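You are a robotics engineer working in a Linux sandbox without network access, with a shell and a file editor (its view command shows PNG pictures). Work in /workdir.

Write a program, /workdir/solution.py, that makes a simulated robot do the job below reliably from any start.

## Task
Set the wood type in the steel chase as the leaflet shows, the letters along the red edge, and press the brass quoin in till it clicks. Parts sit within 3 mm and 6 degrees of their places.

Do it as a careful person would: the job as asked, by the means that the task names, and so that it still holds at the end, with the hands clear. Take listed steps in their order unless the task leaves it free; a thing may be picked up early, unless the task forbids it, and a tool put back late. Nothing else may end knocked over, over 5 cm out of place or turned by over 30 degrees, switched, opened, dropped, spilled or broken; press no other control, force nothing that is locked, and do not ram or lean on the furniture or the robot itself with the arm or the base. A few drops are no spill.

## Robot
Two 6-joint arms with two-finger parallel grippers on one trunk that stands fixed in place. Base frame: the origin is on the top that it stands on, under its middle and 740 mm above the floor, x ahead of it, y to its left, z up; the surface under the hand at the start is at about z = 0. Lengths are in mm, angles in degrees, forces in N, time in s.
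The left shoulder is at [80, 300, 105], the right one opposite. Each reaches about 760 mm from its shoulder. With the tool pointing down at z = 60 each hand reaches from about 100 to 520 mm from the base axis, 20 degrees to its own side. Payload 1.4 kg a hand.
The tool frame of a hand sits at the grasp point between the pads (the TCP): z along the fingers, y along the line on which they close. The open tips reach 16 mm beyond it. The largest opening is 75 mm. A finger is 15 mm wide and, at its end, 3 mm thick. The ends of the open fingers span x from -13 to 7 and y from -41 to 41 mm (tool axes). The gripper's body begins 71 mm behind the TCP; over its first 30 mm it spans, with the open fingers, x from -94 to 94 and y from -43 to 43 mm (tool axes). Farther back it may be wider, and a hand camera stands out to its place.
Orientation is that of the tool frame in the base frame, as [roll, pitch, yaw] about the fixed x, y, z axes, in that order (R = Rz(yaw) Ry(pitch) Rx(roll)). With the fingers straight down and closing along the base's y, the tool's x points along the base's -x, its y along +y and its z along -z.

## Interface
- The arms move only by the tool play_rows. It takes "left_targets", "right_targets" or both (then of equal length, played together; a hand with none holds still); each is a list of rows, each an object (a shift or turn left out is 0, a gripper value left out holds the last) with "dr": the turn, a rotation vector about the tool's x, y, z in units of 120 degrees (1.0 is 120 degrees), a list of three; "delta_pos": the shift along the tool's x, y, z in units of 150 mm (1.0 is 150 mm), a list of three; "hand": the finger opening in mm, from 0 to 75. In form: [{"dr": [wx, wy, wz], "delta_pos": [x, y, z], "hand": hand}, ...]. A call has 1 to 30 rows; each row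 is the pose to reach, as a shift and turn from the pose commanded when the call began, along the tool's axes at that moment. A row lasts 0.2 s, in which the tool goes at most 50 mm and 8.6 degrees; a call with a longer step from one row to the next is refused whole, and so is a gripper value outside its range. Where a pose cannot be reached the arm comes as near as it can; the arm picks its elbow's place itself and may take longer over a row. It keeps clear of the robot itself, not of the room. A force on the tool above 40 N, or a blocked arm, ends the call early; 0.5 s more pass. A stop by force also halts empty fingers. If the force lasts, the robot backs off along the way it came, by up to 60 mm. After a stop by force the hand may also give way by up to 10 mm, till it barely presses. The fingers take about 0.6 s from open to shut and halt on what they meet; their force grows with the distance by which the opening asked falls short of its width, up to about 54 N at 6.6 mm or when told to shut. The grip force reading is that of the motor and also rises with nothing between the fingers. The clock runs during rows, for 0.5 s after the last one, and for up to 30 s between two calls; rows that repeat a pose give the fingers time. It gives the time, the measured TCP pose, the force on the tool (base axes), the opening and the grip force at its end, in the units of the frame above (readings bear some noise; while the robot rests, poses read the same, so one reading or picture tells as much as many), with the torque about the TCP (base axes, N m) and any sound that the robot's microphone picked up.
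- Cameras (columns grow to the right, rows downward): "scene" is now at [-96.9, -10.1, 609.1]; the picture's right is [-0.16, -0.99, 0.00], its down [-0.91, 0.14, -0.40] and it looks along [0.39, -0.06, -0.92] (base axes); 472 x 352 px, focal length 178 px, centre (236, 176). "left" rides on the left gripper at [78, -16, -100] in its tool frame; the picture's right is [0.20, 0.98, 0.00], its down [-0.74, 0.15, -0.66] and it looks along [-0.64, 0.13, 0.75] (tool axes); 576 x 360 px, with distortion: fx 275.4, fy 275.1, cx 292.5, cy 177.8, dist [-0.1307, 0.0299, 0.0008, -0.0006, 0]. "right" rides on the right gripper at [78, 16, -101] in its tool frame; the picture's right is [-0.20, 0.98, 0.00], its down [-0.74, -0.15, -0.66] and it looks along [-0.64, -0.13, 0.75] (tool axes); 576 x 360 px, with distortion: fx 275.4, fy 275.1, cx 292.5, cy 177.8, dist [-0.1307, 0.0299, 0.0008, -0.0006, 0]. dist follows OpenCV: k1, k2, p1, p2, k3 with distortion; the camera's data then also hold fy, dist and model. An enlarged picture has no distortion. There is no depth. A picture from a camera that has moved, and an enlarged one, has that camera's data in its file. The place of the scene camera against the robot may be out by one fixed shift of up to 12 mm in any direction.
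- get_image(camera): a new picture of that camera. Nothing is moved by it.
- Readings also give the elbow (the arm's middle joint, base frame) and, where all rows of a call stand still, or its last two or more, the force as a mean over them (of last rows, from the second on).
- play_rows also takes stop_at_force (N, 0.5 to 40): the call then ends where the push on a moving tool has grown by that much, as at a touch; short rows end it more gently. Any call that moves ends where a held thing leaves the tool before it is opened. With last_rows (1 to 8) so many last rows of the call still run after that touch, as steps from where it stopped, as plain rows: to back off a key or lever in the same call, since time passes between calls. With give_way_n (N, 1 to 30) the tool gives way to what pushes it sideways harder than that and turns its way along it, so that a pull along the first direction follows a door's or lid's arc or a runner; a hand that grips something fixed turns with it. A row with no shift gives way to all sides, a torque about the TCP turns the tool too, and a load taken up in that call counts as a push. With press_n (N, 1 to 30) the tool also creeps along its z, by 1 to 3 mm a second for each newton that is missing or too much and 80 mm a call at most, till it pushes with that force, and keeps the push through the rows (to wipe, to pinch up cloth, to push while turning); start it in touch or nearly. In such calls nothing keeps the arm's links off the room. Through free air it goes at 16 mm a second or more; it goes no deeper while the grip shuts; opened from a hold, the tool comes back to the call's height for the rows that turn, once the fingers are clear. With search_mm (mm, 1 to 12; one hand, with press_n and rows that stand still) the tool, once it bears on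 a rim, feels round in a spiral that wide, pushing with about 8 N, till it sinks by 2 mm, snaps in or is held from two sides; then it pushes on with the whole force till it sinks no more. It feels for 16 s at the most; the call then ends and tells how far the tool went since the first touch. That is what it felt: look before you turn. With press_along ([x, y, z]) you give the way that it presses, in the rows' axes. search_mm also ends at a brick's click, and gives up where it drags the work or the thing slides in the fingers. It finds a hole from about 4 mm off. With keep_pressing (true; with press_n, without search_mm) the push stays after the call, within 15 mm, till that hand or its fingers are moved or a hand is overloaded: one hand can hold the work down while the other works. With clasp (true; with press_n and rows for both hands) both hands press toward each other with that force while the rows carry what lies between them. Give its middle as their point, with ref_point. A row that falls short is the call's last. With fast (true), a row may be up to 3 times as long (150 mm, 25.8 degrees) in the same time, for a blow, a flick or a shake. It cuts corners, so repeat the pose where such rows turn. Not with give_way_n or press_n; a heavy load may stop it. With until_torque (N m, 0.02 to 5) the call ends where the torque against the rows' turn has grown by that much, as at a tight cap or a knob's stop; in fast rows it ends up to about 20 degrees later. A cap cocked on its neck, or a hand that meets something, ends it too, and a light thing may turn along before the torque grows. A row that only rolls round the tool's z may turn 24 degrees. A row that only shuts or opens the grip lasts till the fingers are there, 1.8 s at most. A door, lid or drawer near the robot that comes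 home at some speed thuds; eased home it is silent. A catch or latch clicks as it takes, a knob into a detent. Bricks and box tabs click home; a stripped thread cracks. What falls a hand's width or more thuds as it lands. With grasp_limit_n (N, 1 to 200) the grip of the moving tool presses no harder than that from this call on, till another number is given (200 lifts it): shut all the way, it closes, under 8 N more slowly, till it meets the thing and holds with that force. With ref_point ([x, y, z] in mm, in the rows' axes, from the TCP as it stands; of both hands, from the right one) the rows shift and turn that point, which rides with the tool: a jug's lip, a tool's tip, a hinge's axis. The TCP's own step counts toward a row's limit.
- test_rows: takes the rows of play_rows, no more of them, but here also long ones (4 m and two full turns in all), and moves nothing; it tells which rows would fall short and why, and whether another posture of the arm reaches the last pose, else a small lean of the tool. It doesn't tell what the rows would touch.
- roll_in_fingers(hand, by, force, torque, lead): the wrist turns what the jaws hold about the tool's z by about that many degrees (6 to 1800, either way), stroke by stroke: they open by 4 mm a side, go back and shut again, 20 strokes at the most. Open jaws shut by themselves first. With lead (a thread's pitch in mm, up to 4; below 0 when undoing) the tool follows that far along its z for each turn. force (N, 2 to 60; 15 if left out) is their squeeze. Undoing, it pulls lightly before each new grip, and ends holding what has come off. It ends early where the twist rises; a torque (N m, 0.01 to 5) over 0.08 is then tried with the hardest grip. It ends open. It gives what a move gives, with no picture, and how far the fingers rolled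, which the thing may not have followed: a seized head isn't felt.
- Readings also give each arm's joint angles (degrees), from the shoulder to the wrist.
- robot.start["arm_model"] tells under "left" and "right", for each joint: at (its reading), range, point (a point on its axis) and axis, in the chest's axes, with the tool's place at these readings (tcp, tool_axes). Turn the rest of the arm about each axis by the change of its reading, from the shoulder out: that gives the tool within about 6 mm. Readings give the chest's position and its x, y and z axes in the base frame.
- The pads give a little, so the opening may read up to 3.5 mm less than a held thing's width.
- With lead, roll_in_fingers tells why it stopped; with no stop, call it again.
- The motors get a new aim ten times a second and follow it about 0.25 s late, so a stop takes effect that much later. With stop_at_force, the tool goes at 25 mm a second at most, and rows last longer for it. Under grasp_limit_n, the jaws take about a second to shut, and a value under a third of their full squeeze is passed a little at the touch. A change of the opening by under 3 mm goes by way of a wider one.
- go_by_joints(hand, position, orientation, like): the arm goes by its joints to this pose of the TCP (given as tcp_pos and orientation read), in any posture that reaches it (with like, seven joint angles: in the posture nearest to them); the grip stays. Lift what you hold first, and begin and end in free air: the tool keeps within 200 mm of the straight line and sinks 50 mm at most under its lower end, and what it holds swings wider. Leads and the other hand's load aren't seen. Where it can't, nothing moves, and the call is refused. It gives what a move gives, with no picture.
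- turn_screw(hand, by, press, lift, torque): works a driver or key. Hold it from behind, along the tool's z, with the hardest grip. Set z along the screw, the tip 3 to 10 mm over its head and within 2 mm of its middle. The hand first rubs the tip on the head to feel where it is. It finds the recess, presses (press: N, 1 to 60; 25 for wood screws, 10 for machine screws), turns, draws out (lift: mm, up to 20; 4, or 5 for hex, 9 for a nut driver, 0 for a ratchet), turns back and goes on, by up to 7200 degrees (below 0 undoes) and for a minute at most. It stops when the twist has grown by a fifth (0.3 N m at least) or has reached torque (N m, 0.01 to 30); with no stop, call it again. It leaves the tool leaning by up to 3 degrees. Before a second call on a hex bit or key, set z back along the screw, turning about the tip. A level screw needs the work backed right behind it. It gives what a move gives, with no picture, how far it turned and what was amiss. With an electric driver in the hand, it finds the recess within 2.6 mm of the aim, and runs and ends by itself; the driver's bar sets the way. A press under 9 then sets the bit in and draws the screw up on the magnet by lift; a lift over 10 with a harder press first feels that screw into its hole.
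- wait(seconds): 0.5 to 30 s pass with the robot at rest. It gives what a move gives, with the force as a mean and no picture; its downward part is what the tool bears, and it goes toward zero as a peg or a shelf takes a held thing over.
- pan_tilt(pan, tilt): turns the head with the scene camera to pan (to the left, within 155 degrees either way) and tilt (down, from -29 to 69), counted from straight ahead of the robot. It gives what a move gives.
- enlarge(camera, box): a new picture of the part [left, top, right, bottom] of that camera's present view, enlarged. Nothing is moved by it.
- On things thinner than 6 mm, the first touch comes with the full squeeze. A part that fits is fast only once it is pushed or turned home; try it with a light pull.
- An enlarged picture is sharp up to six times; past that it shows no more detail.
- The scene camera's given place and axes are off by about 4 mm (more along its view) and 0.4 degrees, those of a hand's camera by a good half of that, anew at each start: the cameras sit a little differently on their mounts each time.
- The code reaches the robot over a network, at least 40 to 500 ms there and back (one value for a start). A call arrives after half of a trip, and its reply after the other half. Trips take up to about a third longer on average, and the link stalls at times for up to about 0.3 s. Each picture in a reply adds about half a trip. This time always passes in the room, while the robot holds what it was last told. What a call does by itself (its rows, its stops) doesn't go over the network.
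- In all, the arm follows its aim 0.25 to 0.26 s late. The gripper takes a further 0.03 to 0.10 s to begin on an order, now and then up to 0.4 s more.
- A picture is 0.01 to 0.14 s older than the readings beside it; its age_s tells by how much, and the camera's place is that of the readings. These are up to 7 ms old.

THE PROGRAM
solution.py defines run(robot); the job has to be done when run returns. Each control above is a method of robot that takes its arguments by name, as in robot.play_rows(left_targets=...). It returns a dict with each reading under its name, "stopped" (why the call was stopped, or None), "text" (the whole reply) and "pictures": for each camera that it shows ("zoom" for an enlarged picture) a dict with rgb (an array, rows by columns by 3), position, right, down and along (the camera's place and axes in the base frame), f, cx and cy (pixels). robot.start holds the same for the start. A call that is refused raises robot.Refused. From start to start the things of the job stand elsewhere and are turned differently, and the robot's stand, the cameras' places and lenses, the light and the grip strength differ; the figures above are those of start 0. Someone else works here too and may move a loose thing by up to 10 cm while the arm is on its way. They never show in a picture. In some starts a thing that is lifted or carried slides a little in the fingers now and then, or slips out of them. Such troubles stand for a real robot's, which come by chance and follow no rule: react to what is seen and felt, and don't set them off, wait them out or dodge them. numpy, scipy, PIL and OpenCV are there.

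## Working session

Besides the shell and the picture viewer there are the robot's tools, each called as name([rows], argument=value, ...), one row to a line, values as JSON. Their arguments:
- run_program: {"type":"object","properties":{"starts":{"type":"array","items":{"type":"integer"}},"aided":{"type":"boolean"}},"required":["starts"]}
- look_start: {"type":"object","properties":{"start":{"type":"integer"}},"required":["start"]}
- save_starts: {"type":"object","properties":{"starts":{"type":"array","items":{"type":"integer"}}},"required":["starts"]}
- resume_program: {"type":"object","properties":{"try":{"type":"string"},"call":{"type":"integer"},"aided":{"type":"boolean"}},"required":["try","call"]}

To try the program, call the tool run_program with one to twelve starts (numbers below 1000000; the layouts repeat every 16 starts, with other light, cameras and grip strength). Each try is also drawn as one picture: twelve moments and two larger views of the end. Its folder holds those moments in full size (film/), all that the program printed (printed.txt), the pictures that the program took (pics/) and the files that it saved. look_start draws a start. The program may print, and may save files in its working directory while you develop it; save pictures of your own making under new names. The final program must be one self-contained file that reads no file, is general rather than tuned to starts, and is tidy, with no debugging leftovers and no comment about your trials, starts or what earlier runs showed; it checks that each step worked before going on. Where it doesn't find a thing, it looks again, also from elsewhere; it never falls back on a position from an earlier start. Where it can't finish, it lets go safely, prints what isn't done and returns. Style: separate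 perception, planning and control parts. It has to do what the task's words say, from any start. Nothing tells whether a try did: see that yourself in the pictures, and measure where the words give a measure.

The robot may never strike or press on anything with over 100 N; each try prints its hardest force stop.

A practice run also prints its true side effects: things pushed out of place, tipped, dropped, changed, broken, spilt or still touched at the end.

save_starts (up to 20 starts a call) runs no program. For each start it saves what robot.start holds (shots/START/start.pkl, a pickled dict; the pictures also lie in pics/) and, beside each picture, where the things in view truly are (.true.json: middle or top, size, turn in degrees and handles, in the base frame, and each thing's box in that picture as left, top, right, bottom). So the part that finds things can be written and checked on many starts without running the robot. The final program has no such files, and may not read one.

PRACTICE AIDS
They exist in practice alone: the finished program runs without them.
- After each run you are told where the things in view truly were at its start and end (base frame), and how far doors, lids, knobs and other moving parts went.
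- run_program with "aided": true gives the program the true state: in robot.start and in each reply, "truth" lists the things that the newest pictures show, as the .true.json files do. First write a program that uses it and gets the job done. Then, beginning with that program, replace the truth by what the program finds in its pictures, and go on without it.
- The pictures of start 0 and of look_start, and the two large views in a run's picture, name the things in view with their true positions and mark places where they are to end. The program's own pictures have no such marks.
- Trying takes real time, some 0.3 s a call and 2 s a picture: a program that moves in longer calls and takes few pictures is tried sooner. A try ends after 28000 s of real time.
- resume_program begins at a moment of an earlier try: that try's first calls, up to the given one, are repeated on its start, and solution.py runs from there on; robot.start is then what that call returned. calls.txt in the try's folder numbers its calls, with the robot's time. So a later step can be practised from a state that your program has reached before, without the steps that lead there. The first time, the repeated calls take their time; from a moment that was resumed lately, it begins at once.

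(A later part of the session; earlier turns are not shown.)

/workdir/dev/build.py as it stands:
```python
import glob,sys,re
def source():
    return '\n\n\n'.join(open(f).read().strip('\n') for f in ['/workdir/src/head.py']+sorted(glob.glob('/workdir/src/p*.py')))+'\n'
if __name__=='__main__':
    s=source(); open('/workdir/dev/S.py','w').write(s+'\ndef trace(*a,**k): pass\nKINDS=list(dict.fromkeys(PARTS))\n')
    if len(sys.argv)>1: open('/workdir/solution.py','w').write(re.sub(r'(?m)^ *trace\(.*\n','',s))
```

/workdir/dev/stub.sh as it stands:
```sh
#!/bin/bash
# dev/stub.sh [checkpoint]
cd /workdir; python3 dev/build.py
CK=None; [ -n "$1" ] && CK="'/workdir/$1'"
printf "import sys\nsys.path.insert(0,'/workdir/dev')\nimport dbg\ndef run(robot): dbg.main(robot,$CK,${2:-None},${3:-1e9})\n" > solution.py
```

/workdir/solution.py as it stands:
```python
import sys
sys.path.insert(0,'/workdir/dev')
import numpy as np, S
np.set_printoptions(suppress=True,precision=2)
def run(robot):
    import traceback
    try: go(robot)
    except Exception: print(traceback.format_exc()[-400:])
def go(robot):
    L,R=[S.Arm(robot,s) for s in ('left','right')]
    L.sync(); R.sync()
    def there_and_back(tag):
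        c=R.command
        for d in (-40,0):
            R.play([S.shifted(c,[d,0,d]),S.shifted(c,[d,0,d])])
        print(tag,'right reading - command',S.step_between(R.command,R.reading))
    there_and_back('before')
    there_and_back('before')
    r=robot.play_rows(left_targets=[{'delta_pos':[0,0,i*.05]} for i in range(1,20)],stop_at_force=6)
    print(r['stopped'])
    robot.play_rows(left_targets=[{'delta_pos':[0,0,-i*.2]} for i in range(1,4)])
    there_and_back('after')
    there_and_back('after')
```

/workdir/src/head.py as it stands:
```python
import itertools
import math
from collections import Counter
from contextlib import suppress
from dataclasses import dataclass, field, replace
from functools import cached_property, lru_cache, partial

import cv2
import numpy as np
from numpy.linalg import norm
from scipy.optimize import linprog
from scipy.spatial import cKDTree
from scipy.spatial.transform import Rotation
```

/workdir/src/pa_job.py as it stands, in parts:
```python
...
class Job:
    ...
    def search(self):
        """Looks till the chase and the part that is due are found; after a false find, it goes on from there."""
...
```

```bash
cd /workdir; cat src/p3_things.py
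```

```text
# ======================================================================================
# Perception: finding things and measuring their poses
# ======================================================================================

LEVEL = 20      # the height at which top views show things where they are
SIDES = [turn(90 * axis) for axis in (0 * EX, EX, -EX, 2 * EX, EY, -EY)]    # that a part may rest on


@dataclass(eq=False)
class Thing:
    """A thing where it was last seen."""
    kind: Kind
    pose: np.ndarray
    score: float = 0.0      # how well it matched its picture, up to 1
    range: float = 0.0      # and from how far that was taken

    @property
    def middle(self):
        return apply(self.pose, self.kind.middle)

    @property
    def corners(self):
        return apply(self.pose, box_corners(self.kind.low, self.kind.high))

    @property
    def tilt(self):
        return math.degrees(math.acos(np.clip(self.pose[2, 2], -1, 1)))

    @property
    def is_on_end(self):
        return not self.kind.is_block and abs(self.pose[2, 0]) > 0.7

    @property
    def is_sure(self):
        return self.score > (0.72 if self.kind.is_block else 0.6)

    def covers(self, points, margin):
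        """Which points lie over its footprint, widened by a margin."""
        return (np.abs(apply(inverse(self.pose), points)[..., :2]) < self.kind.high[:2] + margin).all(-1)

    def distance(self, points):
        """How far points lie outside it; below 0 inside."""
        local = apply(inverse(self.pose), points)
        beyond = np.array([np.maximum(low - local, local - high) for low, high in self.kind.solids])
        return (norm(np.maximum(beyond, 0), axis=-1) + np.minimum(beyond.max(-1), 0)).min(0)


@dataclass
class Ground:
    """What parts rest on: the table, the mat, and level things on it."""
    mat: Mat
    supports: list = field(default_factory=list)

    def height(self, points):
        heights = np.where(self.mat.inset(points) > 0, MAT_TOP, 0.0)
        if self.supports and self.supports[0].distance(points).min() < 40:
            for thing in self.supports:
                local = apply(inverse(thing.pose), points)[..., :2]
                for low, high in thing.kind.solids:
                    over = ((local > low[:2] + 1) & (local < high[:2] - 1)).all(-1)
                    heights = np.maximum(heights, over * (thing.pose[2, 3] + high[2] + RELIEF * thing.kind.is_block))
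        return heights

    def slopes_near(self, spot, reach):
        """The directions in which a part near this spot may lean."""
        if self.supports and self.supports[0].distance(spot * [1, 1, 0] + MAT_TOP * EZ) < reach - 8:
            return [sign * axis for sign in (1, -1) for axis in self.supports[0].pose[:3, :2].T]
        return self.mat.borders_near(spot, reach)

    def underside(self, kind, pose):
        """The outline of the face that a thing lies on, and which of its points are corners."""
        axis = np.abs(pose[2, :3]).argmax()
        corners = box_corners(kind.low, kind.high - EZ * RELIEF * (kind.is_block and axis != 2))
        face = corners[corners[:, axis] == corners[(corners @ pose[2, :3]).argmin(), axis]][[0, 1, 3, 2]]
        shares = np.arange(0, 1, 1 / 160)[:, None, None]
        outline = (face + shares * (np.roll(face, -1, 0) - face)).transpose(1, 0, 2).reshape(-1, 3)
        return apply(pose, outline), np.arange(len(outline)) % 160 == 0

    def rested(self, kind, pose):
        """The pose raised or lowered till the thing touches the ground."""
        outline, _ = self.underside(kind, pose)
        return shifted(pose, EZ * (self.height(outline) - outline[:, 2]).max())

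    def settled(self, kind, pose):
        """The pose tipped till the thing's middle can sink no lower, and whether its ground is uneven."""
        for _ in range(3):
            outline, corner = self.underside(kind, pose)
            heights, middle = self.height(outline), apply(pose, kind.middle)
            if np.ptp(heights) == 0:
                up = pose[:3, np.abs(pose[2, :3]).argmax()]
                rotation = turn_onto(up * np.sign(up[2]), EZ) @ pose[:3, :3]
                return self.rested(kind, pose_of(middle - rotation @ kind.middle, rotation)), False
            used = corner | (heights != np.roll(heights, 1)) | (heights != np.roll(heights, -1))
            levers = np.c_[np.ones(used.sum()), (outline[used] - middle)[:, :2]]
            rise, along_x, along_y = linprog([1, 0, 0], -levers, (outline[:, 2] - heights)[used],
                                             bounds=[(None, None), (-0.3, 0.3), (-0.3, 0.3)]).x
            rotation = turn(np.degrees([along_y, -along_x, 0])) @ pose[:3, :3]
            pose = pose_of(middle + rise * EZ - rotation @ kind.middle, rotation)
            if math.hypot(along_x, along_y) < 0.02:
                break
        return pose, True


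def is_behind(eye, points, low, high):
    """Which points lie behind a box as seen from the eye."""
    ways = points - eye
    shares = (np.array([low, high])[:, None] - eye) / np.where(ways == 0, 1e-9, ways)
    return shares.min(0).max(-1) < np.minimum(shares.max(0).min(-1), 1 - 0.7 / norm(ways, axis=-1))


def unhidden(view, points, others):
    """Which points none of these things hides."""
    seen = np.ones(len(points), bool)
    for other in others:
        if norm(other.middle - points.mean(0)) < other.kind.width / 2 + np.ptp(points, axis=0).max() / 2 + 45:
            for low, high in other.kind.solids:
                seen &= ~is_behind(apply(inverse(other.pose), view.eye), apply(inverse(other.pose), points), low, high)
    return seen


def edges_in(view, kind, pose, others=()):
    """The edges of a thing that face the eye and that no other thing hides."""
    edges = kind.edges.at(pose)
    turned_to = edges.facing(view.eye).max(1) > np.where(edges.inked, 0.25, 0.04)
    return edges.only(turned_to & unhidden(view, edges.points, others))


def edge_pixels(view, edges):
    """Where edges lie in the picture, and their normals; on a glyph these point out of the ink."""
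    pixels = view.project(edges.points)
    along = unit(view.project(edges.points + 0.1 * edges.tangents) - pixels)
    return pixels, along[:, ::-1] * [-1, 1]


def find_edges(view, edges, reach):
    """For each edge point: how many pixels along its normal the picture's edge lies, and its strength."""
    pixels, normals = edge_pixels(view, edges)
    count = math.ceil(4 * reach) + 4
    offsets = np.arange(-count, count + 1) / 2
    track = pixels[:, None] + offsets[:, None] * normals[:, None]
    tones = sample(view.tones, track)
    steps = tones[:, 2:] - tones[:, :-2]
    strength = np.where(edges.inked[:, None], np.maximum(steps[..., 0], 0), norm(steps, axis=2))
    inner = strength[:, 2:-2]
    peaks = (inner >= strength[:, 1:-3]) & (inner >= strength[:, 3:-1])
    merit = peaks * inner / (inner + 0.08) * np.exp(-(offsets[3:-3] / reach) ** 2 / 2)
    rows, best = np.arange(len(pixels))[:, None], merit.argmax(1)[:, None]
    colours = sample(view.colours, track)[rows, best + np.arange(7)]
    change = colours[:, -1] - colours[:, 0]
    shares = ((colours - colours[:, :1]) * change[:, None]).sum(2) / ((change ** 2).sum(1, keepdims=True) + 1e-3)
    found = offsets[best[:, 0] + 3] + np.clip((0.5 - shares).sum(1) / 2, -1, 1)
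    strength = (peaks * inner)[rows, best][:, 0] * view.shows(pixels + found[:, None] * normals)
    return found, strength / (strength + 0.03), pixels, normals


def fit(view, kind, pose, doubts, reach=2.5, others=(), ground=None):
    """Fits a pose to the picture. It is held to the given one within doubts (mm, degrees, or their
    information matrix), or to one of rest where a ground is given. reach is the search in mm."""
    expected, scale = pose, view.scale(pose[:3, 3])
    for width in np.maximum(reach * scale * np.array([1, 0.8, 0.6, 0.45, 0.3, 0.2, 0.15]), 1):
        edges = edges_in(view, kind, pose, others)
        if len(edges.points) < 10:
            break
        found, weights, pixels, normals = find_edges(view, edges, width)
        gradient = np.stack([((view.project(edges.points + 0.1 * axis) - pixels) * normals).sum(1) * 10
                             for axis in np.eye(3)], 1)
        slope = np.c_[gradient, np.radians(np.cross(edges.points - pose[:3, 3], gradient))]
        if ground:
            expected, uneven = ground.settled(kind, pose)
            lean = 0.6 if kind.is_block else 0.25
            doubts = [3, 3, 0.3, lean, lean, 5] if uneven else [3, 3, 0.05, 0.1, 0.1, 5]
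        prior, step = doubts if np.ndim(doubts) == 2 else spread(doubts), np.zeros(6)
        for _ in range(3):
            weighted = slope.T * weights / (1 + ((found - slope @ step) / (0.7 * width)) ** 2) ** 2
            step = np.linalg.solve(weighted @ slope + prior, weighted @ found + prior @ step_between(pose, expected))
        pose = nudged(pose, step)
    return Thing(kind, pose, match(view, kind, pose, others), norm(pose[:3, 3] - view.eye))


def fit_resting(view, kind, pose, ground, others=(), reach=2.5):
    """Fits a thing that lies still."""
    return fit(view, kind, ground.settled(kind, pose)[0], None, reach, others, ground)


def best_of(things):
    return max(things, key=lambda thing: thing.score)


def fit_in_chase(view, part, home, others):
    """Fits a part that was left on the chase's floor near the pose home, or a block that rides on something there."""
    kind, (x, y, _) = part.kind, apply(inverse(home), part.pose[:3, 3])
    doubts = spread([3, 3, 0.1, 0.2, 0.2, 4] if kind.is_block else [0.1, 3, 0.1, 0.2, 0.2, 4], home)
    starts = raster((x, 0, 3) if kind.is_block else [0], (y, y - 2.5, y + 2.5), (0, 2.5, 6) if kind is QUOIN else [0])
    flat = best_of(fit(view, kind, home @ pose_of(start), doubts, 1.5, others) for start in starts)
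    if not kind.is_block or flat.score > 0.85:
        return flat
    raised = best_of(fit(view, kind, start, [3, 3, 4, 6, 6, 4], 2.5, others)
                     for start in (flat.pose, part.pose, shifted(flat.pose, 5 * EZ)))
    trace('   flat/raised', round(flat.score, 2), round(raised.score, 2), step_between(flat.pose, raised.pose).round(1))
    return raised if raised.score > flat.score + 0.08 else flat


def fit_from_the_side(view, kind, home, others):
    """Fits a long part that was pushed home: it stands level, or else one end rides on a bar, it is stuck
    high, or it has tipped over. Seen along its length, these look much alike."""
    lift = WALL - FLOOR
    stances = [pose_of([4 * side, 0, lift / 2], turn(-EY * side * math.degrees(lift / kind.width))) for side in (-1, 1)]
    stances.append(pose_of(7 * EZ) if kind is QUOIN else pose_of([0, kind.depth / 2, kind.depth / 2], turn(EX * 90)))

    def fitted(stance, play):
        start = Thing(kind, home @ stance)
        seen = fit(view, kind, start.pose, spread([play, 1, 0.1, 0.1, 0.1, 1], home), 1.5, others)
        return seen if np.abs((seen.corners - start.corners) @ home[:3, 1]).max() < 3.5 else start

    level, amiss = fitted(np.eye(4), 0.1), best_of(fitted(stance, 3) for stance in stances)
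    trace('   level/amiss', round(level.score, 2), step_between(np.eye(4), inverse(home) @ level.pose).round(1), round(amiss.score, 2), step_between(np.eye(4), inverse(home) @ amiss.pose).round(1))
    return amiss if amiss.score > max(level.score + 0.12, 0.45) else level


def fit_held(view, kind, tool, expected):
    """Fits a part in the fingers. A picture says little of depth, and next to nothing for a long part,
    so the part is taken to be as expected unless it has plainly slid or swung."""
    doubts = spread([4, 0.5, 4, 1, 8, 1], tool)
    seen = fit(view, kind, expected, doubts if kind.is_block else spread([1, 0.5, 0.02, 1, 0.02, 1], tool), 2)
    if not seen.is_sure:
        pinch = tool @ pose_of(EZ * (TIP - 4))
        starts = [shifted(nudged(pinch, np.r_[0, 0, 0, swing * tool[:3, 1]]) @ inverse(pinch) @ expected, -sink * EZ)
                  for swing in (0, -10, 10, -22, 22, -38, 38) for sink in (0, 4, 8)]
        starts += [shifted(expected, tool[:3, :3] @ [x, 0, z]) for x in (-7, -3.5, 3.5, 7) for z in (0, 4) if kind.is_block]
        swung = best_of(fit(view, kind, start, doubts, 2) for start in starts)
        trace('   swung', round(seen.score, 2), round(swung.score, 2))
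        if swung.score > seen.score + (0 if kind.is_block else 0.2):
            seen = swung
    slide = seen.middle - apply(expected, kind.middle)
    across = slide @ unit(np.cross(seen.middle - view.eye, tool[:3, 1]))
    swing = step_between(expected, seen.pose)[3:] @ tool[:3, 1]
    trace('fit_held', round(seen.score, 2), (slide @ tool[:3, :3]).round(1), 'across', round(across, 1), 'swing', round(swing, 1))
    return seen if seen.score > 0.4 and (abs(across) > 1.8 or abs(swing) > 3.5) else Thing(kind, expected, seen.score)


def glyph_misfit(view, part):
    """How far the picture's edges lie off the glyph's, in mm, once shift, stretch and blur are allowed for."""
    edges = edges_in(view, part.kind, part.pose)
    edges = edges.only(edges.inked)
    found, weights, pixels, normals = find_edges(view, edges, 0.45 * view.scale(part.middle))
    slope = np.stack([((view.project(edges.points + 0.1 * axis) - pixels) * normals).sum(1) * 10
                      for axis in part.pose[:3, :2].T], 1)
    x, y, _ = apply(inverse(part.pose), edges.points).T[..., None]
    causes, trusted = np.c_[slope, slope * x, slope * y, np.ones(len(slope))], weights
    for _ in range(4):
        misses = found - causes @ np.linalg.lstsq(causes * trusted[:, None], found * trusted, rcond=None)[0]
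        trusted = weights / (1 + misses ** 2)
    return np.average(np.minimum(np.abs(misses) / norm(slope, axis=1), 0.35), weights=weights ** 2 + 1e-6)


def right_way_round(view, part):
    """The part as it is or half turned, whichever its glyph bears out; an S is nearly the same both ways."""
    ways = [fit(view, part.kind, pose, [2, 2, 0.1, 0.1, 0.1, 0.5], 1.2) for pose in (part.pose, part.pose @ HALF_TURN)]
    plain, turned = (glyph_misfit(view, way) for way in ways)
    trace('   S misfit', round(plain, 3), round(turned, 3))
    return replace(part, pose=part.pose @ HALF_TURN) if turned < 0.85 * plain else part


def glyph_match(view, kind, pose, others=()):
    """Correlation of the glyph with the picture, and the share of the face that it rests on."""
    points, ink = kind.face
    eye = apply(inverse(pose), view.eye)
    if unit(eye - EZ * kind.height)[2] < 0.2:
        return 0.0, 0.0
    behind = points + (points - eye) * RELIEF / (eye[2] - kind.height)
    world = apply(pose, points)
    pixels = view.project(world)
    used = ((np.abs(behind[..., :2]) < kind.high[:2] - 0.5).all(2) | (ink > 0.5)) & view.shows(pixels)
    used &= unhidden(view, world.reshape(-1, 3), others).reshape(used.shape)
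    if used.mean() < 0.3:
        return 0.0, 0.0
    ink = cv2.GaussianBlur(ink, (0, 0), 1.6 / view.scale(pose[:3, 3]))[used]
    warmth = sample(view.tones[..., 0], pixels)[used]
    ink, warmth = ink - ink.mean(), warmth - warmth.mean()
    return -np.mean(ink * warmth) / (ink.std() + 1e-3) / math.hypot(warmth.std(), 0.035), used.mean()


def relief_match(view, kind, pose, others):
    """How plainly a glyph that is seen edge on or from behind stands out of its block against the mat, up to 1."""
    points, ink = kind.face
    points, eye = points[ink > 0.6][::5] - EZ, apply(inverse(pose), view.eye)
    (low, high), = kind.solids
    points = apply(pose, points[~is_behind(eye, points + 60 * unit(points - eye), low - 0.6, high + 0.6)])
    if len(points) < 6:
        return 0.7
    pixels = view.project(points)[None]
    shown = view.shows(pixels[0]) & unhidden(view, points, others)
    return 1 - is_blue(sample(view.tones, pixels)[0][shown]).mean() if shown.sum() > 5 else 0.7


def slit_match(view, pose, others):
    """How plainly the quoin's slit shows, up to 1; it passes where its top is out of sight."""
    x, y = np.meshgrid(np.arange(-48, 49, 4), np.arange(-4.5, 4.6, 0.5))
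    points = apply(pose, np.dstack([x, y, np.full(x.shape, QUOIN.height)]))
    pixels = view.project(points)
    shown = view.shows(pixels).all(0) & unhidden(view, points[9], others)
    if unit(view.eye - points[9, 12]) @ pose[:3, 2] < 0.35 or shown.sum() < 5:
        return 0.9
    warmth = np.median(sample(view.tones[..., 0], pixels)[:, shown], 1)
    return np.clip((min(warmth[:5].max(), warmth[-5:].max()) - warmth[5:-5].min()) / 0.1, 0, 1)


def body_match(view, kind, pose, others, inked):
    """The share of a thing's outline that is filled with its colour, or with ink if that should show."""
    points = apply(pose, kind.bulk)
    pixels = view.project(points)[None]
    shown = view.shows(pixels[0]) & unhidden(view, points, others)
    warmth, _, purple = sample(view.tones, pixels)[0][shown].T
    if kind is STRIP:
        fitting = (purple + 0.06 * warmth > 0) & (warmth > 0.1) & (purple < 0.25)
    elif kind is QUOIN:
        on_top = points[shown, 2] > points[:, 2].max() - 2
        fitting = (purple + 0.2 * warmth < 0.02) & (warmth > np.where(on_top, 0.25, -0.2))
    else:
        fitting = (warmth > (-0.2 if inked else 0.25)) & ((purple > -0.26) & (purple < 0.25) | (kind is CHASE))
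        if kind.is_block and np.sum(warmth > 0.3) < 0.12 * len(warmth):
            return 0.0
    return min(fitting.mean() / 0.9, 1) if shown.mean() > 0.2 else 0.0


def match(view, kind, pose, others=()):
    """How well a pose explains the picture: near 1 for the right one, under 0.5 for most others."""
    edges = edges_in(view, kind, pose, others)
    edges = edges.only(~edges.inked & view.shows(view.project(edges.points)))
    if len(edges.points) < 15:
        return 0.0
    tolerance = max(1.0, 0.5 * view.scale(pose[:3, 3]))
    found, weights, _, _ = find_edges(view, edges, 1.5 * tolerance)
    score = np.average(weights * np.exp(-(found / tolerance) ** 2 / 2), weights=np.where(edges.facing(view.eye).min(1) > 0, 0.4, 1))
    if kind is QUOIN:
        score *= 0.6 + 0.4 * slit_match(view, pose, others)
    if kind.is_block:
        glyph, share = glyph_match(view, kind, pose, others)
        score = 0.3 * score + 0.7 * glyph if share else (0.6 + 0.26 * relief_match(view, kind, pose, others)) * score
    inked = kind is CHASE or (view.eye - apply(pose, EZ * kind.height)) @ pose[:3, 2] > 0
    return score * body_match(view, kind, pose, others, inked) ** 2


class Finder:
    """Tries out poses of things about a spot of a top view."""

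    STEP = 2        # pixels between the places tried
    BORDER = 110

    def __init__(self, top, ground):
        self.top, self.ground = top, ground

    @cached_property
    def responses(self):
        """How strong the edges of each direction are about each place: any edges, then those of ink."""
        top = self.top
        off_mat = cv2.dilate((~top.blue).astype(np.uint8), np.ones((3, 3))) * top.clear
        across, down = (cv2.Sobel(top.tones, cv2.CV_32F, dx, 1 - dx, scale=1 / 8) * off_mat[..., None] for dx in (1, 0))
        xx, yy, xy = (across ** 2).sum(2), (down ** 2).sum(2), (across * down).sum(2)
        plain = self._responses(np.sqrt(xx + yy), np.arctan2(2 * xy, xx - yy) / 2, 8, 0.025)
        inked = self._responses(np.hypot(across[..., 0], down[..., 0]), np.arctan2(down[..., 0], across[..., 0]), 16, 0.04)
        return np.pad(np.array(plain + inked), [(0, 0)] + [(self.BORDER, self.BORDER)] * 2)

    def _responses(self, strength, angle, count, half):
        strength, bins = (strength ** 2 / (strength ** 2 + half ** 2)).astype(np.float32), np.round(angle * 8 / np.pi) % count
        near = [cv2.dilate(strength * (bins == k), np.ones((3, 3)))[::self.STEP, ::self.STEP] for k in range(count)]
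        wide = [np.maximum(near[k], 0.75 * np.maximum(near[k - 1], near[(k + 1) % count])) for k in range(count)]
        return [cv2.GaussianBlur(each, (0, 0), 0.6) - 0.25 * np.mean(near, 0) for each in wide]

    def slide(self, kind, pose, reach):
        """The best merit of a pose shifted sideways by up to reach, and that pose."""
        edges = edges_in(self.top, kind, pose)
        edges = edges.only(slice(None, None, len(edges.points) // 110 + 1))
        pixels, normals = edge_pixels(self.top, edges)
        bins = np.round(np.arctan2(normals[:, 1], normals[:, 0]) * 8 / np.pi).astype(int)
        mm = self.STEP / self.top.scale(EZ * LEVEL)
        half = round(reach / mm)
        windows = np.lib.stride_tricks.sliding_window_view(self.responses, (2 * half + 1,) * 2, (1, 2))
        columns, rows = np.clip(np.round(pixels / self.STEP).astype(int) + self.BORDER - half, 0, np.array(windows.shape[2:0:-1]) - 1).T
        merits = windows[np.where(edges.inked, 8 + bins % 16, bins % 8), rows, columns].mean(0)
        place = np.array(np.unravel_index(merits.argmax(), merits.shape))
        return merits.max(), shifted(pose, np.r_[(half - place) * mm, 0])

    def stances(self, kind, spot, fallen):
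        """The ways in which a thing may rest near a spot: flat, or leaning on an edge."""
        sides = SIDES[1:6 if kind.is_block else 4 if kind is QUOIN else 2] if fallen else SIDES[:1]
        leans = [np.eye(3)]
        for outward in self.ground.slopes_near(spot, max(kind.width, kind.depth) / 2 + 14):
            leans += [turn(np.cross(EZ, outward) * angle) for angle in ((12, 21, 30) if kind.is_block else (5,))]
        step = 4 if not kind.is_block else 9 if kind is WORD else 12
        for side, lean, yaw in itertools.product(sides, leans, range(0, 180 if kind.reversible else 360, step)):
            rotation = lean @ turn(EZ * yaw) @ side
            yield pose_of(np.r_[spot[:2], 0] - rotation @ kind.middle, rotation)

    def guesses(self, kind, spot, fallen, count):
        """The most promising poses of a thing that covers this spot."""
        tried, heights = [], self.ground.height(spot + [[0, 0, 0], *(BALL[::3] * 12)])
        heights = [heights[0], heights.min()]
        for pose in self.stances(kind, spot, fallen):
            lowest = (pose[2, :3] * np.array([kind.low, kind.high])).min(0).sum() + pose[2, 3]
            flat = np.abs(pose[2, :3]).max() > 0.999
            pose[2, 3] += heights[0 if flat else 1] - lowest
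            tried.append(self.slide(kind, pose, max(16, kind.width * 0.45)))
        return [pose for _, pose in sorted(tried, key=lambda each: -each[0])[:count]]


def odd_spots(top, scene):
    """Which pixels of a top view may show a part: they stand out from the mat, the table or the chase."""
    places = top.on_level(np.dstack(np.meshgrid(*map(np.arange, top.size))), MAT_TOP)
    inset, (warmth, _, purple) = scene.mat.inset(places), np.moveaxis(top.tones, 2, 0)
    grey = np.uint8((np.abs(warmth) < 0.24) & (inset < -3) | ~top.clear)
    _, patches, sizes, _ = cv2.connectedComponentsWithStats(cv2.morphologyEx(grey, cv2.MORPH_OPEN, np.ones((5, 5))))
    robot = cv2.dilate(np.uint8((patches > 0) & (sizes[patches, cv2.CC_STAT_AREA] > 2000)), np.ones((11, 11))) > 0
    table = (inset < -4) & ~robot & (warmth > 0.25)
    warm_near = cv2.blur(np.float32((warmth > 0.3) & (purple < 0.25) & (inset > 1.5)), (31, 31)) > 0.08
    odd = (inset > 1.5) & ~top.blue & warm_near & (purple < 0.25)
    if table.sum() > 500:
        departure = norm((top.tones - np.median(top.tones[table], 0)) / [0.22, 0.2, 0.07], axis=2)
        sharp = norm(cv2.morphologyEx(top.tones, cv2.MORPH_GRADIENT, np.ones((3, 3))), axis=2) > 0.1
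        near_sharp = cv2.dilate(np.uint8(sharp & (inset < -4) & ~robot), np.ones((13, 13))) > 0
        odd |= (inset < -2.5) & (departure > 1) & near_sharp & ~robot & (places[..., 0] < scene.leaflet_foot - 6)
    if scene.chase:
        odd &= ~scene.chase.covers(places, 8) | (warmth > 0.3)
    return cv2.morphologyEx(np.uint8(odd & top.clear), cv2.MORPH_OPEN, np.ones((3, 3)))


def identify(finder, view, spot, scene, hunch=None):
    """The thing that best explains what lies at a spot; hunch is what was taken to lie there."""
    missing = scene.missing

    def merit(thing):
        return thing.score - 0.1 * (thing.tilt > 135) - 0.03 * (thing.tilt > 45) - 0.06 * (thing.kind not in missing)

    def fits(kinds, fallen):
        return [fit_resting(view, kind, pose, finder.ground, scene.things)
                for kind in kinds for pose in finder.guesses(kind, spot, fallen, 2 + fallen)]

    found = fits(scene.unset_kinds, False)
    if hunch:
        found.append(fit_resting(view, hunch.kind, hunch.pose, finder.ground, scene.things))
    if scene.due and scene.chase.covers(spot, 0):
        home = scene.chase.pose @ scene.due.pose
        found += [fit_in_chase(view, Thing(scene.due.kind, home @ pose_of(-gap * EY)), home, scene.things) for gap in (0, 8)]
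    best = max(found, key=merit)
    if best.score < 0.62 or not best.kind.is_block:
        found += fits([kind for kind in scene.unset_kinds if kind is best.kind or kind in missing and best.score < 0.62], True)
    return max(found, key=merit)


def find_parts(finder, view, scene):
    """Adds the parts in a top view that aren't known yet; they are measured in the view it was made of."""
    top = finder.top
    odd, scale = odd_spots(top, scene), top.scale(EZ * LEVEL)

    def strike_out(points, margin):
        hull = cv2.convexHull(np.clip(top.project(points), -9000, 9000).astype(np.int32))
        cv2.fillConvexPoly(odd, hull, 0)
        cv2.polylines(odd, [hull], True, 0, round(2 * margin * scale))

    for part in scene.loose + scene.placed:
        strike_out(part.corners, 5)
    for _ in range(30):
        mass = cv2.GaussianBlur(odd.astype(np.float32), (0, 0), 6 * scale)
        if mass.max() < 0.17 or not scene.unset_kinds:
            break
        spot = top.on_level(np.unravel_index(mass.argmax(), mass.shape)[::-1], LEVEL)
        best = identify(finder, view, spot, scene)
        trace('seed', spot.round(), round(mass.max(), 2), best.kind.name, round(best.score, 2), best.middle.round(), round(best.tilt))
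        if scene.admits(best):
            scene.loose.append(best)
            strike_out(best.corners, 5)
        strike_out(spot + 8 * BALL, 3)


def is_in_plain_view(view, part):
    shown = view.shows(view.project(part.corners)) & (part.corners @ view.pose[:3, 2] > view.eye @ view.pose[:3, 2])
    return shown.all() and view.scale(part.middle) > 0.9 and unit(view.eye - part.middle)[2] > 0.55


def is_gone(view, part, others):
    """Whether the view plainly shows that a part isn't where it was."""
    return (is_in_plain_view(view, part)
            and fit(view, part.kind, part.pose, [2, 2, 1, 2, 2, 3], 2.5, others).score < min(0.3, 0.6 * part.score))


def fit_chase(view, pose, others=()):
    """Fits the chase. Its rims run side by side, so a poor fit is tried again from poses round about."""
    def fitted(x, y):
        return fit(view, CHASE, pose @ pose_of([x, y, 0]), [5, 5, 0.01, 0.01, 0.01, 5], 2, others)

    seen = fitted(0, 0)
    if seen.score < 0.66:
        other = best_of(fitted(x, y) for x, y in ((-8, 0), (-4, 0), (4, 0), (8, 0), (0, -4), (0, 4)))
        seen = other if other.score > seen.score + 0.05 else seen
    return seen


def find_chase(top):
    """The chase, found by its red edge."""
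    red = np.uint8((top.tones[..., 2] > 0.3) & top.clear)
    found = []
    for outline in cv2.findContours(red, cv2.RETR_EXTERNAL, cv2.CHAIN_APPROX_NONE)[0]:
        middle, sides, angle = cv2.minAreaRect(top.on_level(outline[:, 0], MAT_TOP + WALL)[:, :2].astype(np.float32))
        if max(sides) > 100:
            for yaw in angle + 90 * (sides[1] > sides[0]) + np.array([0, 180]):
                pose = pose_of([*middle, MAT_TOP], turn(EZ * yaw)) @ pose_of(-EY * (OPENING[1] / 2 + 5.5))
                found.append(fit_chase(top, fit(top, CHASE, pose, [20, 20, 0.01, 0.01, 0.01, 20], 3).pose))
    return max((chase for chase in found if chase.score > 0.45), key=lambda chase: chase.score, default=None)
```

```bash
cd /workdir; cat > dev/lint.py <<'E'
import ast,re,sys,collections
s=open('/workdir/solution.py').read(); t=ast.parse(s)
words=collections.Counter(n.id for n in ast.walk(t) if isinstance(n,ast.Name) and isinstance(n.ctx,ast.Load))
attrs=collections.Counter(n.attr for n in ast.walk(t) if isinstance(n,ast.Attribute) and isinstance(n.ctx,ast.Load))
for n in ast.walk(t):
    if isinstance(n,(ast.FunctionDef,ast.ClassDef)) and not words[n.name] and not attrs[n.name] and not n.name.startswith('__'): print('unused def',n.name)
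    if isinstance(n,(ast.Import,ast.ImportFrom)):
        for a in n.names:
            if not words[(a.asname or a.name).split('.')[0]]: print('unused import',a.name)
    if isinstance(n,ast.Attribute) and isinstance(n.ctx,ast.Store) and not attrs[n.attr]: print('attr never read',n.attr,n.lineno)
    if isinstance(n,ast.FunctionDef):
        st={m.id for m in ast.walk(n) if isinstance(m,ast.Name) and isinstance(m.ctx,ast.Store)}|{a.arg for a in n.args.args}
        ld={m.id for m in ast.walk(n) if isinstance(m,ast.Name) and isinstance(m.ctx,ast.Load)}
        for v in st-ld-{'_','self'}: print('unused local',n.name,v)
for body in [t.body]+[n.body for n in ast.walk(t) if isinstance(n,ast.ClassDef)]:
    for n in body:
        if isinstance(n,(ast.Assign,ast.AnnAssign)):
            for m in ast.walk(n):
                if isinstance(m,ast.Name) and isinstance(m.ctx,ast.Store) and not words[m.id] and not attrs[m.id]: print('unused name',m.id)
L=s.split('\n'); print(len(L),'lines; over 120:',sum(len(l)>120 for l in L),'over 130:',sum(len(l)>130 for l in L),'max',max(map(len,L)))
print([l for l in L if re.search(r'trace|open\(|pickle|TODO',l) and 'retrace' not in l])
E
python3 dev/build.py x; python3 dev/lint.py; cat src/p5_kinematics.py | head -120
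```

```text
2739 lines; over 120: 24 over 130: 4 max 139
['    if np.trace(doubt) < 2.5 ** 2 and norm((view.eye - expected)[:2]) < 3.5:']
# ======================================================================================
# Planning: the arm's kinematics
# ======================================================================================

JOINTS = [0, 1, 3, 4, 5, 6]     # of the seven that are reported, the third never moves


class Trouble(Exception):
    """A step didn't go as planned."""


class Kinematics:
    """A base turn, three parallel joints, and a wrist whose two axes cross."""

    def __init__(self, model, chest):
        self.home_angles = np.array(model["at"])[JOINTS]
        self.limits = np.array(model["range"])[JOINTS]
        self.points = apply(chest, np.array(model["point"])[JOINTS])
        self.axes = unit(np.array(model["axis"])[JOINTS] @ chest[:3, :3].T)
        tool_axes = Rotation.from_matrix(np.array(model["tool_axes"]).T).as_matrix()
        self.home = chest @ pose_of(model["tcp"], tool_axes)
        self.wrist = self.points[5] + self.axes[5] * ((self.points[4] - self.points[5]) @ self.axes[5])

    def chain(self, angles):
        """The tool's pose, and each joint's point and axis."""
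        moved, points, axes = np.eye(4), [], []
        for point, axis, angle in zip(self.points, self.axes, angles - self.home_angles):
            points.append(apply(moved, point))
            axes.append(moved[:3, :3] @ axis)
            rotation = turn(axis * angle)
            moved = moved @ pose_of(point - rotation @ point, rotation)
        return moved @ self.home, np.array(points), np.array(axes)

    def forward(self, angles):
        return self.chain(angles)[0]

    def jacobian(self, angles):
        """The tool's step for a degree of each joint."""
        tool, points, axes = self.chain(angles)
        return np.vstack([np.radians(np.cross(axes, tool[:3, 3] - points)).T, axes.T])

    def folded(self, heading):
        """Joint angles with the hand drawn in to the base, and the base turned to this heading."""
        position = self.points[0] * [1, 1, 0] + turn(EZ * heading) @ [190, 0, 135]
        return self.solve(pose_of(position, upright(180 + heading)))

    def bones(self, angles):
        """The arm and its hand as rods with round ends: start, end, radius."""
        tool, (base, shoulder, elbow, bend, sway, _), axes = self.chain(angles)
        over = unit(np.cross(bend - elbow, axes[2]))
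        hand = apply(tool, [[-44, 0, -165], [-44, 0, -105], [70, 0, -108], [-62, -30, -88], [-62, 30, -88],
                            [-12, -44, -55], [-12, 44, -55], [0, -40, 8], [0, 40, 8]])
        return [(base * [1, 1, 0], base * [1, 1, 0] + 60 * EZ, 42), (shoulder, shoulder, 50), (shoulder, elbow, 42),
                (elbow, elbow + 50 * over + 0.25 * (bend - elbow), 52), (elbow + 45 * over, bend, 42),
                (bend, sway, 46), (hand[0], hand[1], 42), (hand[1], hand[2], 30), (hand[3], hand[4], 32),
                (hand[5], hand[6], 24), (hand[5], hand[7], 12), (hand[6], hand[8], 12)]

    def balls(self, angles):
        """The same as a string of balls: centre, radius, and whether it is one of the outer links."""
        return np.array([[*(start + (end - start) * share), radius, 3 <= index <= 6]
                         for index, (start, end, radius) in enumerate(self.bones(angles))
                         for share in np.linspace(0, 1, int(norm(end - start) / 45) + 2)])

    def base_gap(self, angles, points):
        """How far points of the hand keep from the arm's own shoulder, and from the box about its foot."""
        points = points - self.points[0] * [1, 1, 0]
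        shoulder = turn(self.axes[0] * angles[0]) @ [12, 0, self.points[1, 2]]
        to_foot = norm(np.maximum(np.abs(points) - [37, 99, 61], 0), axis=1)
        return min(to_foot.min(), norm(points - shoulder, axis=1).min() - 64)

    def solve(self, tool):
        """The elbow-up joint angles for a tool pose, limits aside; None beyond the arm's length."""
        (base, shoulder, elbow, bend, _, _), (up, side, _, _, sway, roll) = self.points, self.axes
        motion = tool @ inverse(self.home)
        wrist = apply(motion, self.wrist)
        heading = angle_about(up, self.wrist - base, wrist - base)
        back = turn(-up * heading)
        wrist, rest = base + back @ (wrist - base), back @ motion[:3, :3]
        level = np.cross(sway, side)
        sideways = np.clip(side @ rest @ roll, -1, 1)
        swayed = side * sideways + level * np.sign(level @ roll) * math.sqrt(1 - sideways ** 2)
        swing, pitch = angle_about(sway, roll, swayed), angle_about(side, swayed, rest @ roll)
        spin = angle_about(roll, side, turn(-sway * swing) @ turn(-side * pitch) @ rest @ side)
        reach = wrist - turn(side * pitch) @ (self.wrist - bend) - shoulder
        upper, lower = elbow - shoulder, bend - elbow
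        cosine = (reach @ reach - upper @ upper - lower @ lower) / (2 * norm(upper) * norm(lower))
        if abs(cosine) > 1:
            return None
        fold = math.degrees(math.acos(cosine)) - angle_about(side, upper, lower)
        lift = angle_about(side, upper + turn(side * fold) @ lower, reach)
        angles = self.home_angles + [heading, lift, fold, pitch - lift - fold, swing, spin]
        return (angles + 180) % 360 - 180

    def room(self, angles):
        """Degrees left to the nearest joint limit, or to an arm too straight or folded to be steady."""
        if angles is None:
            return -180
        return min((angles - self.limits[:, 0]).min(), (self.limits[:, 1] - angles).min(),
                   angles[2] - 22, 170 - angles[2])

    def sweep(self, start, end):
        """Joint angles, a row apart, of a swing in which the tool's height changes evenly."""
        heights = self.forward(start)[2, 3], self.forward(end)[2, 3]
        probes = [self.forward(start + (end - start) * k / 8) for k in range(9)]
        rates = np.max([gap_between(a, b) for a, b in zip(probes, probes[1:])], 0) * 8
        count = math.ceil(max(rates[0] / 36, rates[1] / 6.3, 1))
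        path = []
        for share in np.interp(np.arange(1, count + 3), [0, 2, count, count + 2], [0, 1 / count, 1 - 1 / count, 1]) \
                if count > 2 else np.arange(1, count + 1) / count:
            angles = start + (end - start) * share
            tool = self.forward(angles)
            tool[2, 3] = heights[0] + (heights[1] - heights[0]) * share
            level = self.solve(tool)
            path.append(angles if level is None else level)
        return path
```

```bash
cd /workdir; cp solution.py keep/solution_037.py
```

```text
(no output)
```

run_program(starts=[82,83,84,85,87,88])

```text
start 82: the program ran to its end; ended at 814 s after 681 calls; force stops 0; side effects: none; picture: runs/037_start82/film.png
truly, at the start (base frame, mm): letter y block middle [266.0, -288.0, 18.0], turned 27.0 degrees; letter k block middle [262.0, 213.0, 18.0], turned -52.0 degrees; letter o block middle [158.0, -101.0, 16.0], turned -49.0 degrees; letter o block middle [182.0, 231.0, 18.0], turned -104.0 degrees; letter p block middle [365.0, 112.0, 18.0], turned -170.0 degrees; letter s block middle [107.0, -129.0, 12.0], turned -63.0 degrees; bat block middle [112.0, 33.0, 12.0], turned 25.0 degrees; word block middle [451.0, -17.0, 18.0], turned 82.0 degrees; pumpkin block middle [444.0, -93.0, 18.0], turned 172.0 degrees; spacing strip middle [383.0, 208.0, 15.0], turned 136.0 degrees; spacing strip middle [136.0, -207.0, 13.0], turned 27.0 degrees; spring quoin middle [301.0, 353.0, 16.0], turned -174.0 degrees; type project board middle [315.0, -5.0, 3.0], turned -90.0 degrees; steel chase middle [265.0, -5.0, 12.0], turned -90.0 degrees; type leaflet middle [590.0, -5.0, 133.0], turned -90.0 degrees
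truly, at the end (base frame, mm): letter y block middle [296.0, 44.0, 21.0], turned -90.0 degrees; letter k block middle [296.0, 22.0, 21.0], turned -90.0 degrees; letter o block middle [296.0, 1.0, 21.0], turned -90.0 degrees; letter o block middle [296.0, -19.0, 21.0], turned -90.0 degrees; letter p block middle [296.0, -38.0, 21.0], turned -90.0 degrees; letter s block middle [296.0, -57.0, 21.0], turned -90.0 degrees; bat block middle [259.0, 38.0, 21.0], turned -90.0 degrees; word block middle [259.0, -7.0, 21.0], turned -90.0 degrees; pumpkin block middle [259.0, -49.0, 21.0], turned -90.0 degrees; spacing strip middle [240.0, -5.0, 18.0], turned 90.0 degrees; spacing strip middle [278.0, -5.0, 18.0], turned 90.0 degrees; spring quoin middle [228.0, -5.0, 19.0], turned 90.0 degrees; steel chase middle [265.0, -5.0, 12.0], turned -90.0 degrees; type project board middle [315.0, -5.0, 3.0], turned -90.0 degrees
Going on after this: the hand didn't get to the strip.
Going on after this: a pose is out of the right arm's reach.
Going on after this: a pose is out of the right arm's reach.
Going on after this: the quoin slipped out of the left hand.
The forme is set, and the quoin has clicked.

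start 83: the program ran to its end; ended at 672 s after 534 calls; force stops 0; side effects: none; picture: runs/037_start83/film.png
truly, at the start (base frame, mm): letter y block middle [292.0, -177.0, 18.0], turned -9.0 degrees; letter k block middle [211.0, 257.0, 18.0], turned 167.0 degrees; letter o block middle [382.0, -312.0, 18.0], turned -150.0 degrees; letter o block middle [367.0, 46.0, 18.0], turned 156.0 degrees; letter p block middle [296.0, 404.0, 15.0], turned 152.0 degrees; letter s block middle [386.0, -193.0, 18.0], turned -127.0 degrees; bat block middle [442.0, -229.0, 18.0], turned -83.0 degrees; word block middle [252.0, 172.0, 18.0], turned 63.0 degrees; pumpkin block middle [147.0, -1.0, 15.0], turned -41.0 degrees; spacing strip middle [403.0, 197.0, 15.0], turned 2.0 degrees; spacing strip middle [142.0, -193.0, 12.0], turned -67.0 degrees; spring quoin middle [234.0, 330.0, 16.0], turned 16.0 degrees; type project board middle [315.0, -5.0, 3.0], turned -90.0 degrees; steel chase middle [265.0, -5.0, 12.0], turned -90.0 degrees; type leaflet middle [582.0, 1.0, 133.0], turned -89.0 degrees
truly, at the end (base frame, mm): letter y block middle [296.0, 44.0, 21.0], turned -90.0 degrees; letter k block middle [296.0, 22.0, 21.0], turned -90.0 degrees; letter o block middle [296.0, -19.0, 21.0], turned -90.0 degrees; letter o block middle [296.0, 1.0, 21.0], turned 90.0 degrees; letter p block middle [296.0, -38.0, 21.0], turned -90.0 degrees; letter s block middle [296.0, -56.0, 21.0], turned -90.0 degrees; bat block middle [259.0, 38.0, 21.0], turned -90.0 degrees; word block middle [259.0, -7.0, 21.0], turned -90.0 degrees; pumpkin block middle [259.0, -49.0, 21.0], turned -90.0 degrees; spacing strip middle [240.0, -5.0, 18.0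], turned -90.0 degrees; spacing strip middle [278.0, -5.0, 18.0], turned 90.0 degrees; spring quoin middle [228.0, -5.0, 19.0], turned -90.0 degrees; steel chase middle [265.0, -5.0, 12.0], turned -90.0 degrees; type project board middle [315.0, -5.0, 3.0], turned -90.0 degrees
The forme is set, and the quoin has clicked.

start 84: the program ran to its end; ended at 938 s after 652 calls; force stops 0; side effects: none; picture: runs/037_start84/film.png
truly, at the start (base frame, mm): letter y block middle [169.0, 238.0, 18.0], turned 28.0 degrees; letter k block middle [451.0, -35.0, 18.0], turned 105.0 degrees; letter o block middle [152.0, 106.0, 15.0], turned 80.0 degrees; letter p block middle [348.0, 303.0, 18.0], turned -113.0 degrees; letter s block middle [432.0, 96.0, 18.0], turned 1.0 degrees; bat block middle [318.0, -166.0, 18.0], turned -4.0 degrees; word block middle [419.0, 330.0, 18.0], turned -133.0 degrees; pumpkin block middle [171.0, -229.0, 18.0], turned 14.0 degrees; spacing strip middle [308.0, 493.0, 15.0], turned -110.0 degrees; spacing strip middle [366.0, 113.0, 15.0], turned -114.0 degrees; spring quoin middle [364.0, 452.0, 16.0], turned 94.0 degrees; type project board middle [315.0, 95.0, 3.0], turned -90.0 degrees; steel chase middle [265.0, 95.0, 12.0], turned -90.0 degrees; type leaflet middle [590.0, 86.0, 133.0], turned -92.0 degrees
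truly, at the end (base frame, mm): letter y block middle [296.0, 144.0, 21.0], turned -90.0 degrees; letter k block middle [296.0, 122.0, 21.0], turned -90.0 degrees; letter o block middle [296.0, 101.0, 21.0], turned 90.0 degrees; letter o block middle [296.0, 81.0, 21.0], turned 90.0 degrees; letter p block middle [296.0, 62.0, 21.0], turned -90.0 degrees; letter s block middle [296.0, 44.0, 21.0], turned -90.0 degrees; bat block middle [259.0, 138.0, 21.0], turned -90.0 degrees; word block middle [259.0, 93.0, 21.0], turned -90.0 degrees; pumpkin block middle [259.0, 50.0, 21.0], turned -90.0 degrees; spacing strip middle [240.0, 96.0, 18.0], turned 90.0 degrees; spacing strip middle [278.0, 95.0, 18.0], turned -90.0 degrees; spring quoin middle [228.0, 95.0, 19.0], turned -90.0 degrees; steel chase middle [265.0, 95.0, 12.0], turned -90.0 degrees; type project board middle [315.0, 95.0, 3.0], turned -90.0 degrees
Going on after this: the strip slipped out of the left hand.
The forme is set, and the quoin has clicked.

start 85: the program ran to its end; ended at 584 s after 518 calls; force stops 0; side effects: none; picture: runs/037_start85/film.png
truly, at the start (base frame, mm): letter y block middle [112.0, -131.0, 12.0], turned -46.0 degrees; letter k block middle [237.0, 217.0, 18.0], turned 174.0 degrees; letter o block middle [166.0, -131.0, 18.0], turned 21.0 degrees; letter o block middle [444.0, 172.0, 18.0], turned -73.0 degrees; letter p block middle [151.0, 146.0, 15.0], turned -82.0 degrees; letter s block middle [367.0, -291.0, 18.0], turned 7.0 degrees; bat block middle [291.0, -149.0, 18.0], turned -143.0 degrees; word block middle [430.0, 98.0, 18.0], turned 133.0 degrees; pumpkin block middle [197.0, -351.0, 18.0], turned -144.0 degrees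; spacing strip middle [324.0, 345.0, 15.0], turned -121.0 degrees; spacing strip middle [408.0, 20.0, 15.0], turned -29.0 degrees; spring quoin middle [280.0, 99.0, 16.0], turned -172.0 degrees; type project board middle [315.0, -5.0, 3.0], turned -90.0 degrees; steel chase middle [265.0, -5.0, 12.0], turned -90.0 degrees; type leaflet middle [582.0, 1.0, 133.0], turned -90.0 degrees
truly, at the end (base frame, mm): letter y block middle [296.0, 44.0, 21.0], turned -90.0 degrees; letter k block middle [295.0, 22.0, 21.0], turned -90.0 degrees; letter o block middle [283.0, -244.0, 18.0], turned 90.0 degrees; letter o block middle [444.0, 172.0, 18.0], turned -72.0 degrees; letter p block middle [151.0, 146.0, 15.0], turned -82.0 degrees; letter s block middle [367.0, -291.0, 18.0], turned 7.0 degrees; bat block middle [291.0, -149.0, 18.0], turned -142.0 degrees; word block middle [430.0, 98.0, 18.0], turned 134.0 degrees; pumpkin block middle [197.0, -351.0, 18.0], turned -144.0 degrees; spacing strip middle [324.0, 345.0, 15.0], turned -120.0 degrees; spacing strip middle [408.0, 20.0, 15.0], turned -29.0 degrees; spring quoin middle [310.0, 176.0, 16.0], turned -166.0 degrees; steel chase middle [265.0, -5.0, 12.0], turned -90.0 degrees; type project board middle [315.0, -5.0, 3.0], turned -90.0 degrees
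Going on after this: the place for the K isn't free.
Going on after this: the chase isn't where it was.
Going on after this: the chase isn't where it was.
Going on after this: the chase isn't where it was.
Going on after this: the chase isn't where it was.
The K and its row couldn't be made sure of.
Going on after this: the chase isn't where it was.
The K and its row couldn't be made sure of.
Going on after this: the chase isn't where it was.
The K and its row couldn't be made sure of.
Going on after this: the chase isn't where it was.
The K and its row couldn't be made sure of.
Going on after this: the chase isn't where it was.
The K and its row couldn't be made sure of.
Not done. Not set: O, O, P, S, strip, bat, word, pumpkin, strip, quoin

start 87: the program ran to its end; ended at 700 s after 625 calls; force stops 0; side effects: none; picture: runs/037_start87/film.png
truly, at the start (base frame, mm): letter y block middle [169.0, 110.0, 18.0], turned 66.0 degrees; letter k block middle [385.0, 124.0, 18.0], turned 120.0 degrees; letter o block middle [402.0, 338.0, 18.0], turned 105.0 degrees; letter o block middle [327.0, 536.0, 18.0], turned -43.0 degrees; letter p block middle [359.0, 600.0, 17.0], turned -20.0 degrees; letter s block middle [68.0, -162.0, 12.0], turned -99.0 degrees; bat block middle [436.0, 63.0, 18.0], turned 137.0 degrees; word block middle [343.0, 361.0, 18.0], turned -64.0 degrees; pumpkin block middle [214.0, 92.0, 18.0], turned -90.0 degrees; spacing strip middle [444.0, 445.0, 15.0], turned -115.0 degrees; spacing strip middle [226.0, -169.0, 15.0], turned 31.0 degrees; spring quoin middle [379.0, 229.0, 16.0], turned 122.0 degrees; type project board middle [315.0, 195.0, 3.0], turned -90.0 degrees; type leaflet middle [591.0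, 261.0, 133.0], turned -90.0 degrees; steel chase middle [265.0, 195.0, 12.0], turned -90.0 degrees
truly, at the end (base frame, mm): letter y block middle [296.0, 244.0, 21.0], turned -90.0 degrees; letter k block middle [296.0, 222.0, 21.0], turned -90.0 degrees; letter o block middle [296.0, 201.0, 21.0], turned 90.0 degrees; letter o block middle [296.0, 181.0, 21.0], turned -90.0 degrees; letter p block middle [296.0, 162.0, 21.0], turned -90.0 degrees; letter s block middle [296.0, 144.0, 21.0], turned -90.0 degrees; bat block middle [259.0, 238.0, 21.0], turned -90.0 degrees; word block middle [259.0, 193.0, 21.0], turned -90.0 degrees; pumpkin block middle [259.0, 151.0, 21.0], turned -90.0 degrees; spacing strip middle [278.0, 196.0, 18.0], turned -90.0 degrees; spacing strip middle [240.0, 195.0, 18.0], turned -90.0 degrees; spring quoin middle [228.0, 195.0, 19.0], turned 90.0 degrees; steel chase middle [265.0, 195.0, 12.0], turned -90.0 degrees; type project board middle [315.0, 195.0, 3.0], turned -90.0 degrees; type leaflet middle [591.0, 261.0, 133.0], turned -90.0 degrees
Going on after this: the left arm can't reach the S.
Going on after this: the left arm has no free way.
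The forme is set, and the quoin has clicked.

start 88: the program ran to its end; ended at 782 s after 787 calls; force stops 0; side effects: none; picture: runs/037_start88/film.png
truly, at the start (base frame, mm): letter y block middle [283.0, 72.0, 18.0], turned -97.0 degrees; letter k block middle [191.0, 547.0, 18.0], turned -105.0 degrees; letter o block middle [440.0, 0.0, 18.0], turned 151.0 degrees; letter o block middle [177.0, 219.0, 18.0], turned 81.0 degrees; letter p block middle [377.0, 445.0, 18.0], turned -169.0 degrees; letter s block middle [158.0, 318.0, 16.0], turned 107.0 degrees; bat block middle [146.0, 43.0, 15.0], turned 171.0 degrees; word block middle [373.0, 506.0, 18.0], turned 85.0 degrees; pumpkin block middle [454.0, 56.0, 18.0], turned -145.0 degrees; spacing strip middle [441.0, 424.0, 15.0], turned -103.0 degrees; spacing strip middle [295.0, -136.0, 15.0], turned -19.0 degrees; spring quoin middle [373.0, 242.0, 16.0], turned -76.0 degrees; type project board middle [315.0, 195.0, 3.0], turned -90.0 degrees; type leaflet middle [592.0, 271.0, 133.0], turned -91.0 degrees; steel chase middle [265.0, 195.0, 12.0], turned -90.0 degrees
truly, at the end (base frame, mm): letter y block middle [296.0, 244.0, 21.0], turned -90.0 degrees; letter k block middle [296.0, 222.0, 21.0], turned -90.0 degrees; letter o block middle [296.0, 181.0, 21.0], turned 90.0 degrees; letter o block middle [296.0, 201.0, 21.0], turned 90.0 degrees; letter p block middle [296.0, 162.0, 21.0], turned -90.0 degrees; letter s block middle [296.0, 144.0, 21.0], turned -90.0 degrees; bat block middle [259.0, 238.0, 21.0], turned -90.0 degrees; word block middle [259.0, 193.0, 21.0], turned -90.0 degrees; pumpkin block middle [259.0, 151.0, 21.0], turned -90.0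 degrees; spacing strip middle [239.0, 195.0, 18.0], turned 90.0 degrees; spacing strip middle [278.0, 196.0, 18.0], turned -90.0 degrees; spring quoin middle [228.0, 195.0, 19.0], turned -90.0 degrees; steel chase middle [265.0, 195.0, 12.0], turned -90.0 degrees; type project board middle [315.0, 195.0, 3.0], turned -90.0 degrees; type leaflet middle [592.0, 271.0, 133.0], turned -91.0 degrees
Going on after this: the K slipped out of the left hand.
The forme is set, and the quoin has clicked.
```

```bash
cd /workdir; dev/stub.sh "" None 400; ls runs/037_start85/pics | wc -l; ls runs/037_start85/pics | tail -5
```

```text
266
542_zoom.png
551_right.json
551_right.png
552_zoom.json
552_zoom.png
```

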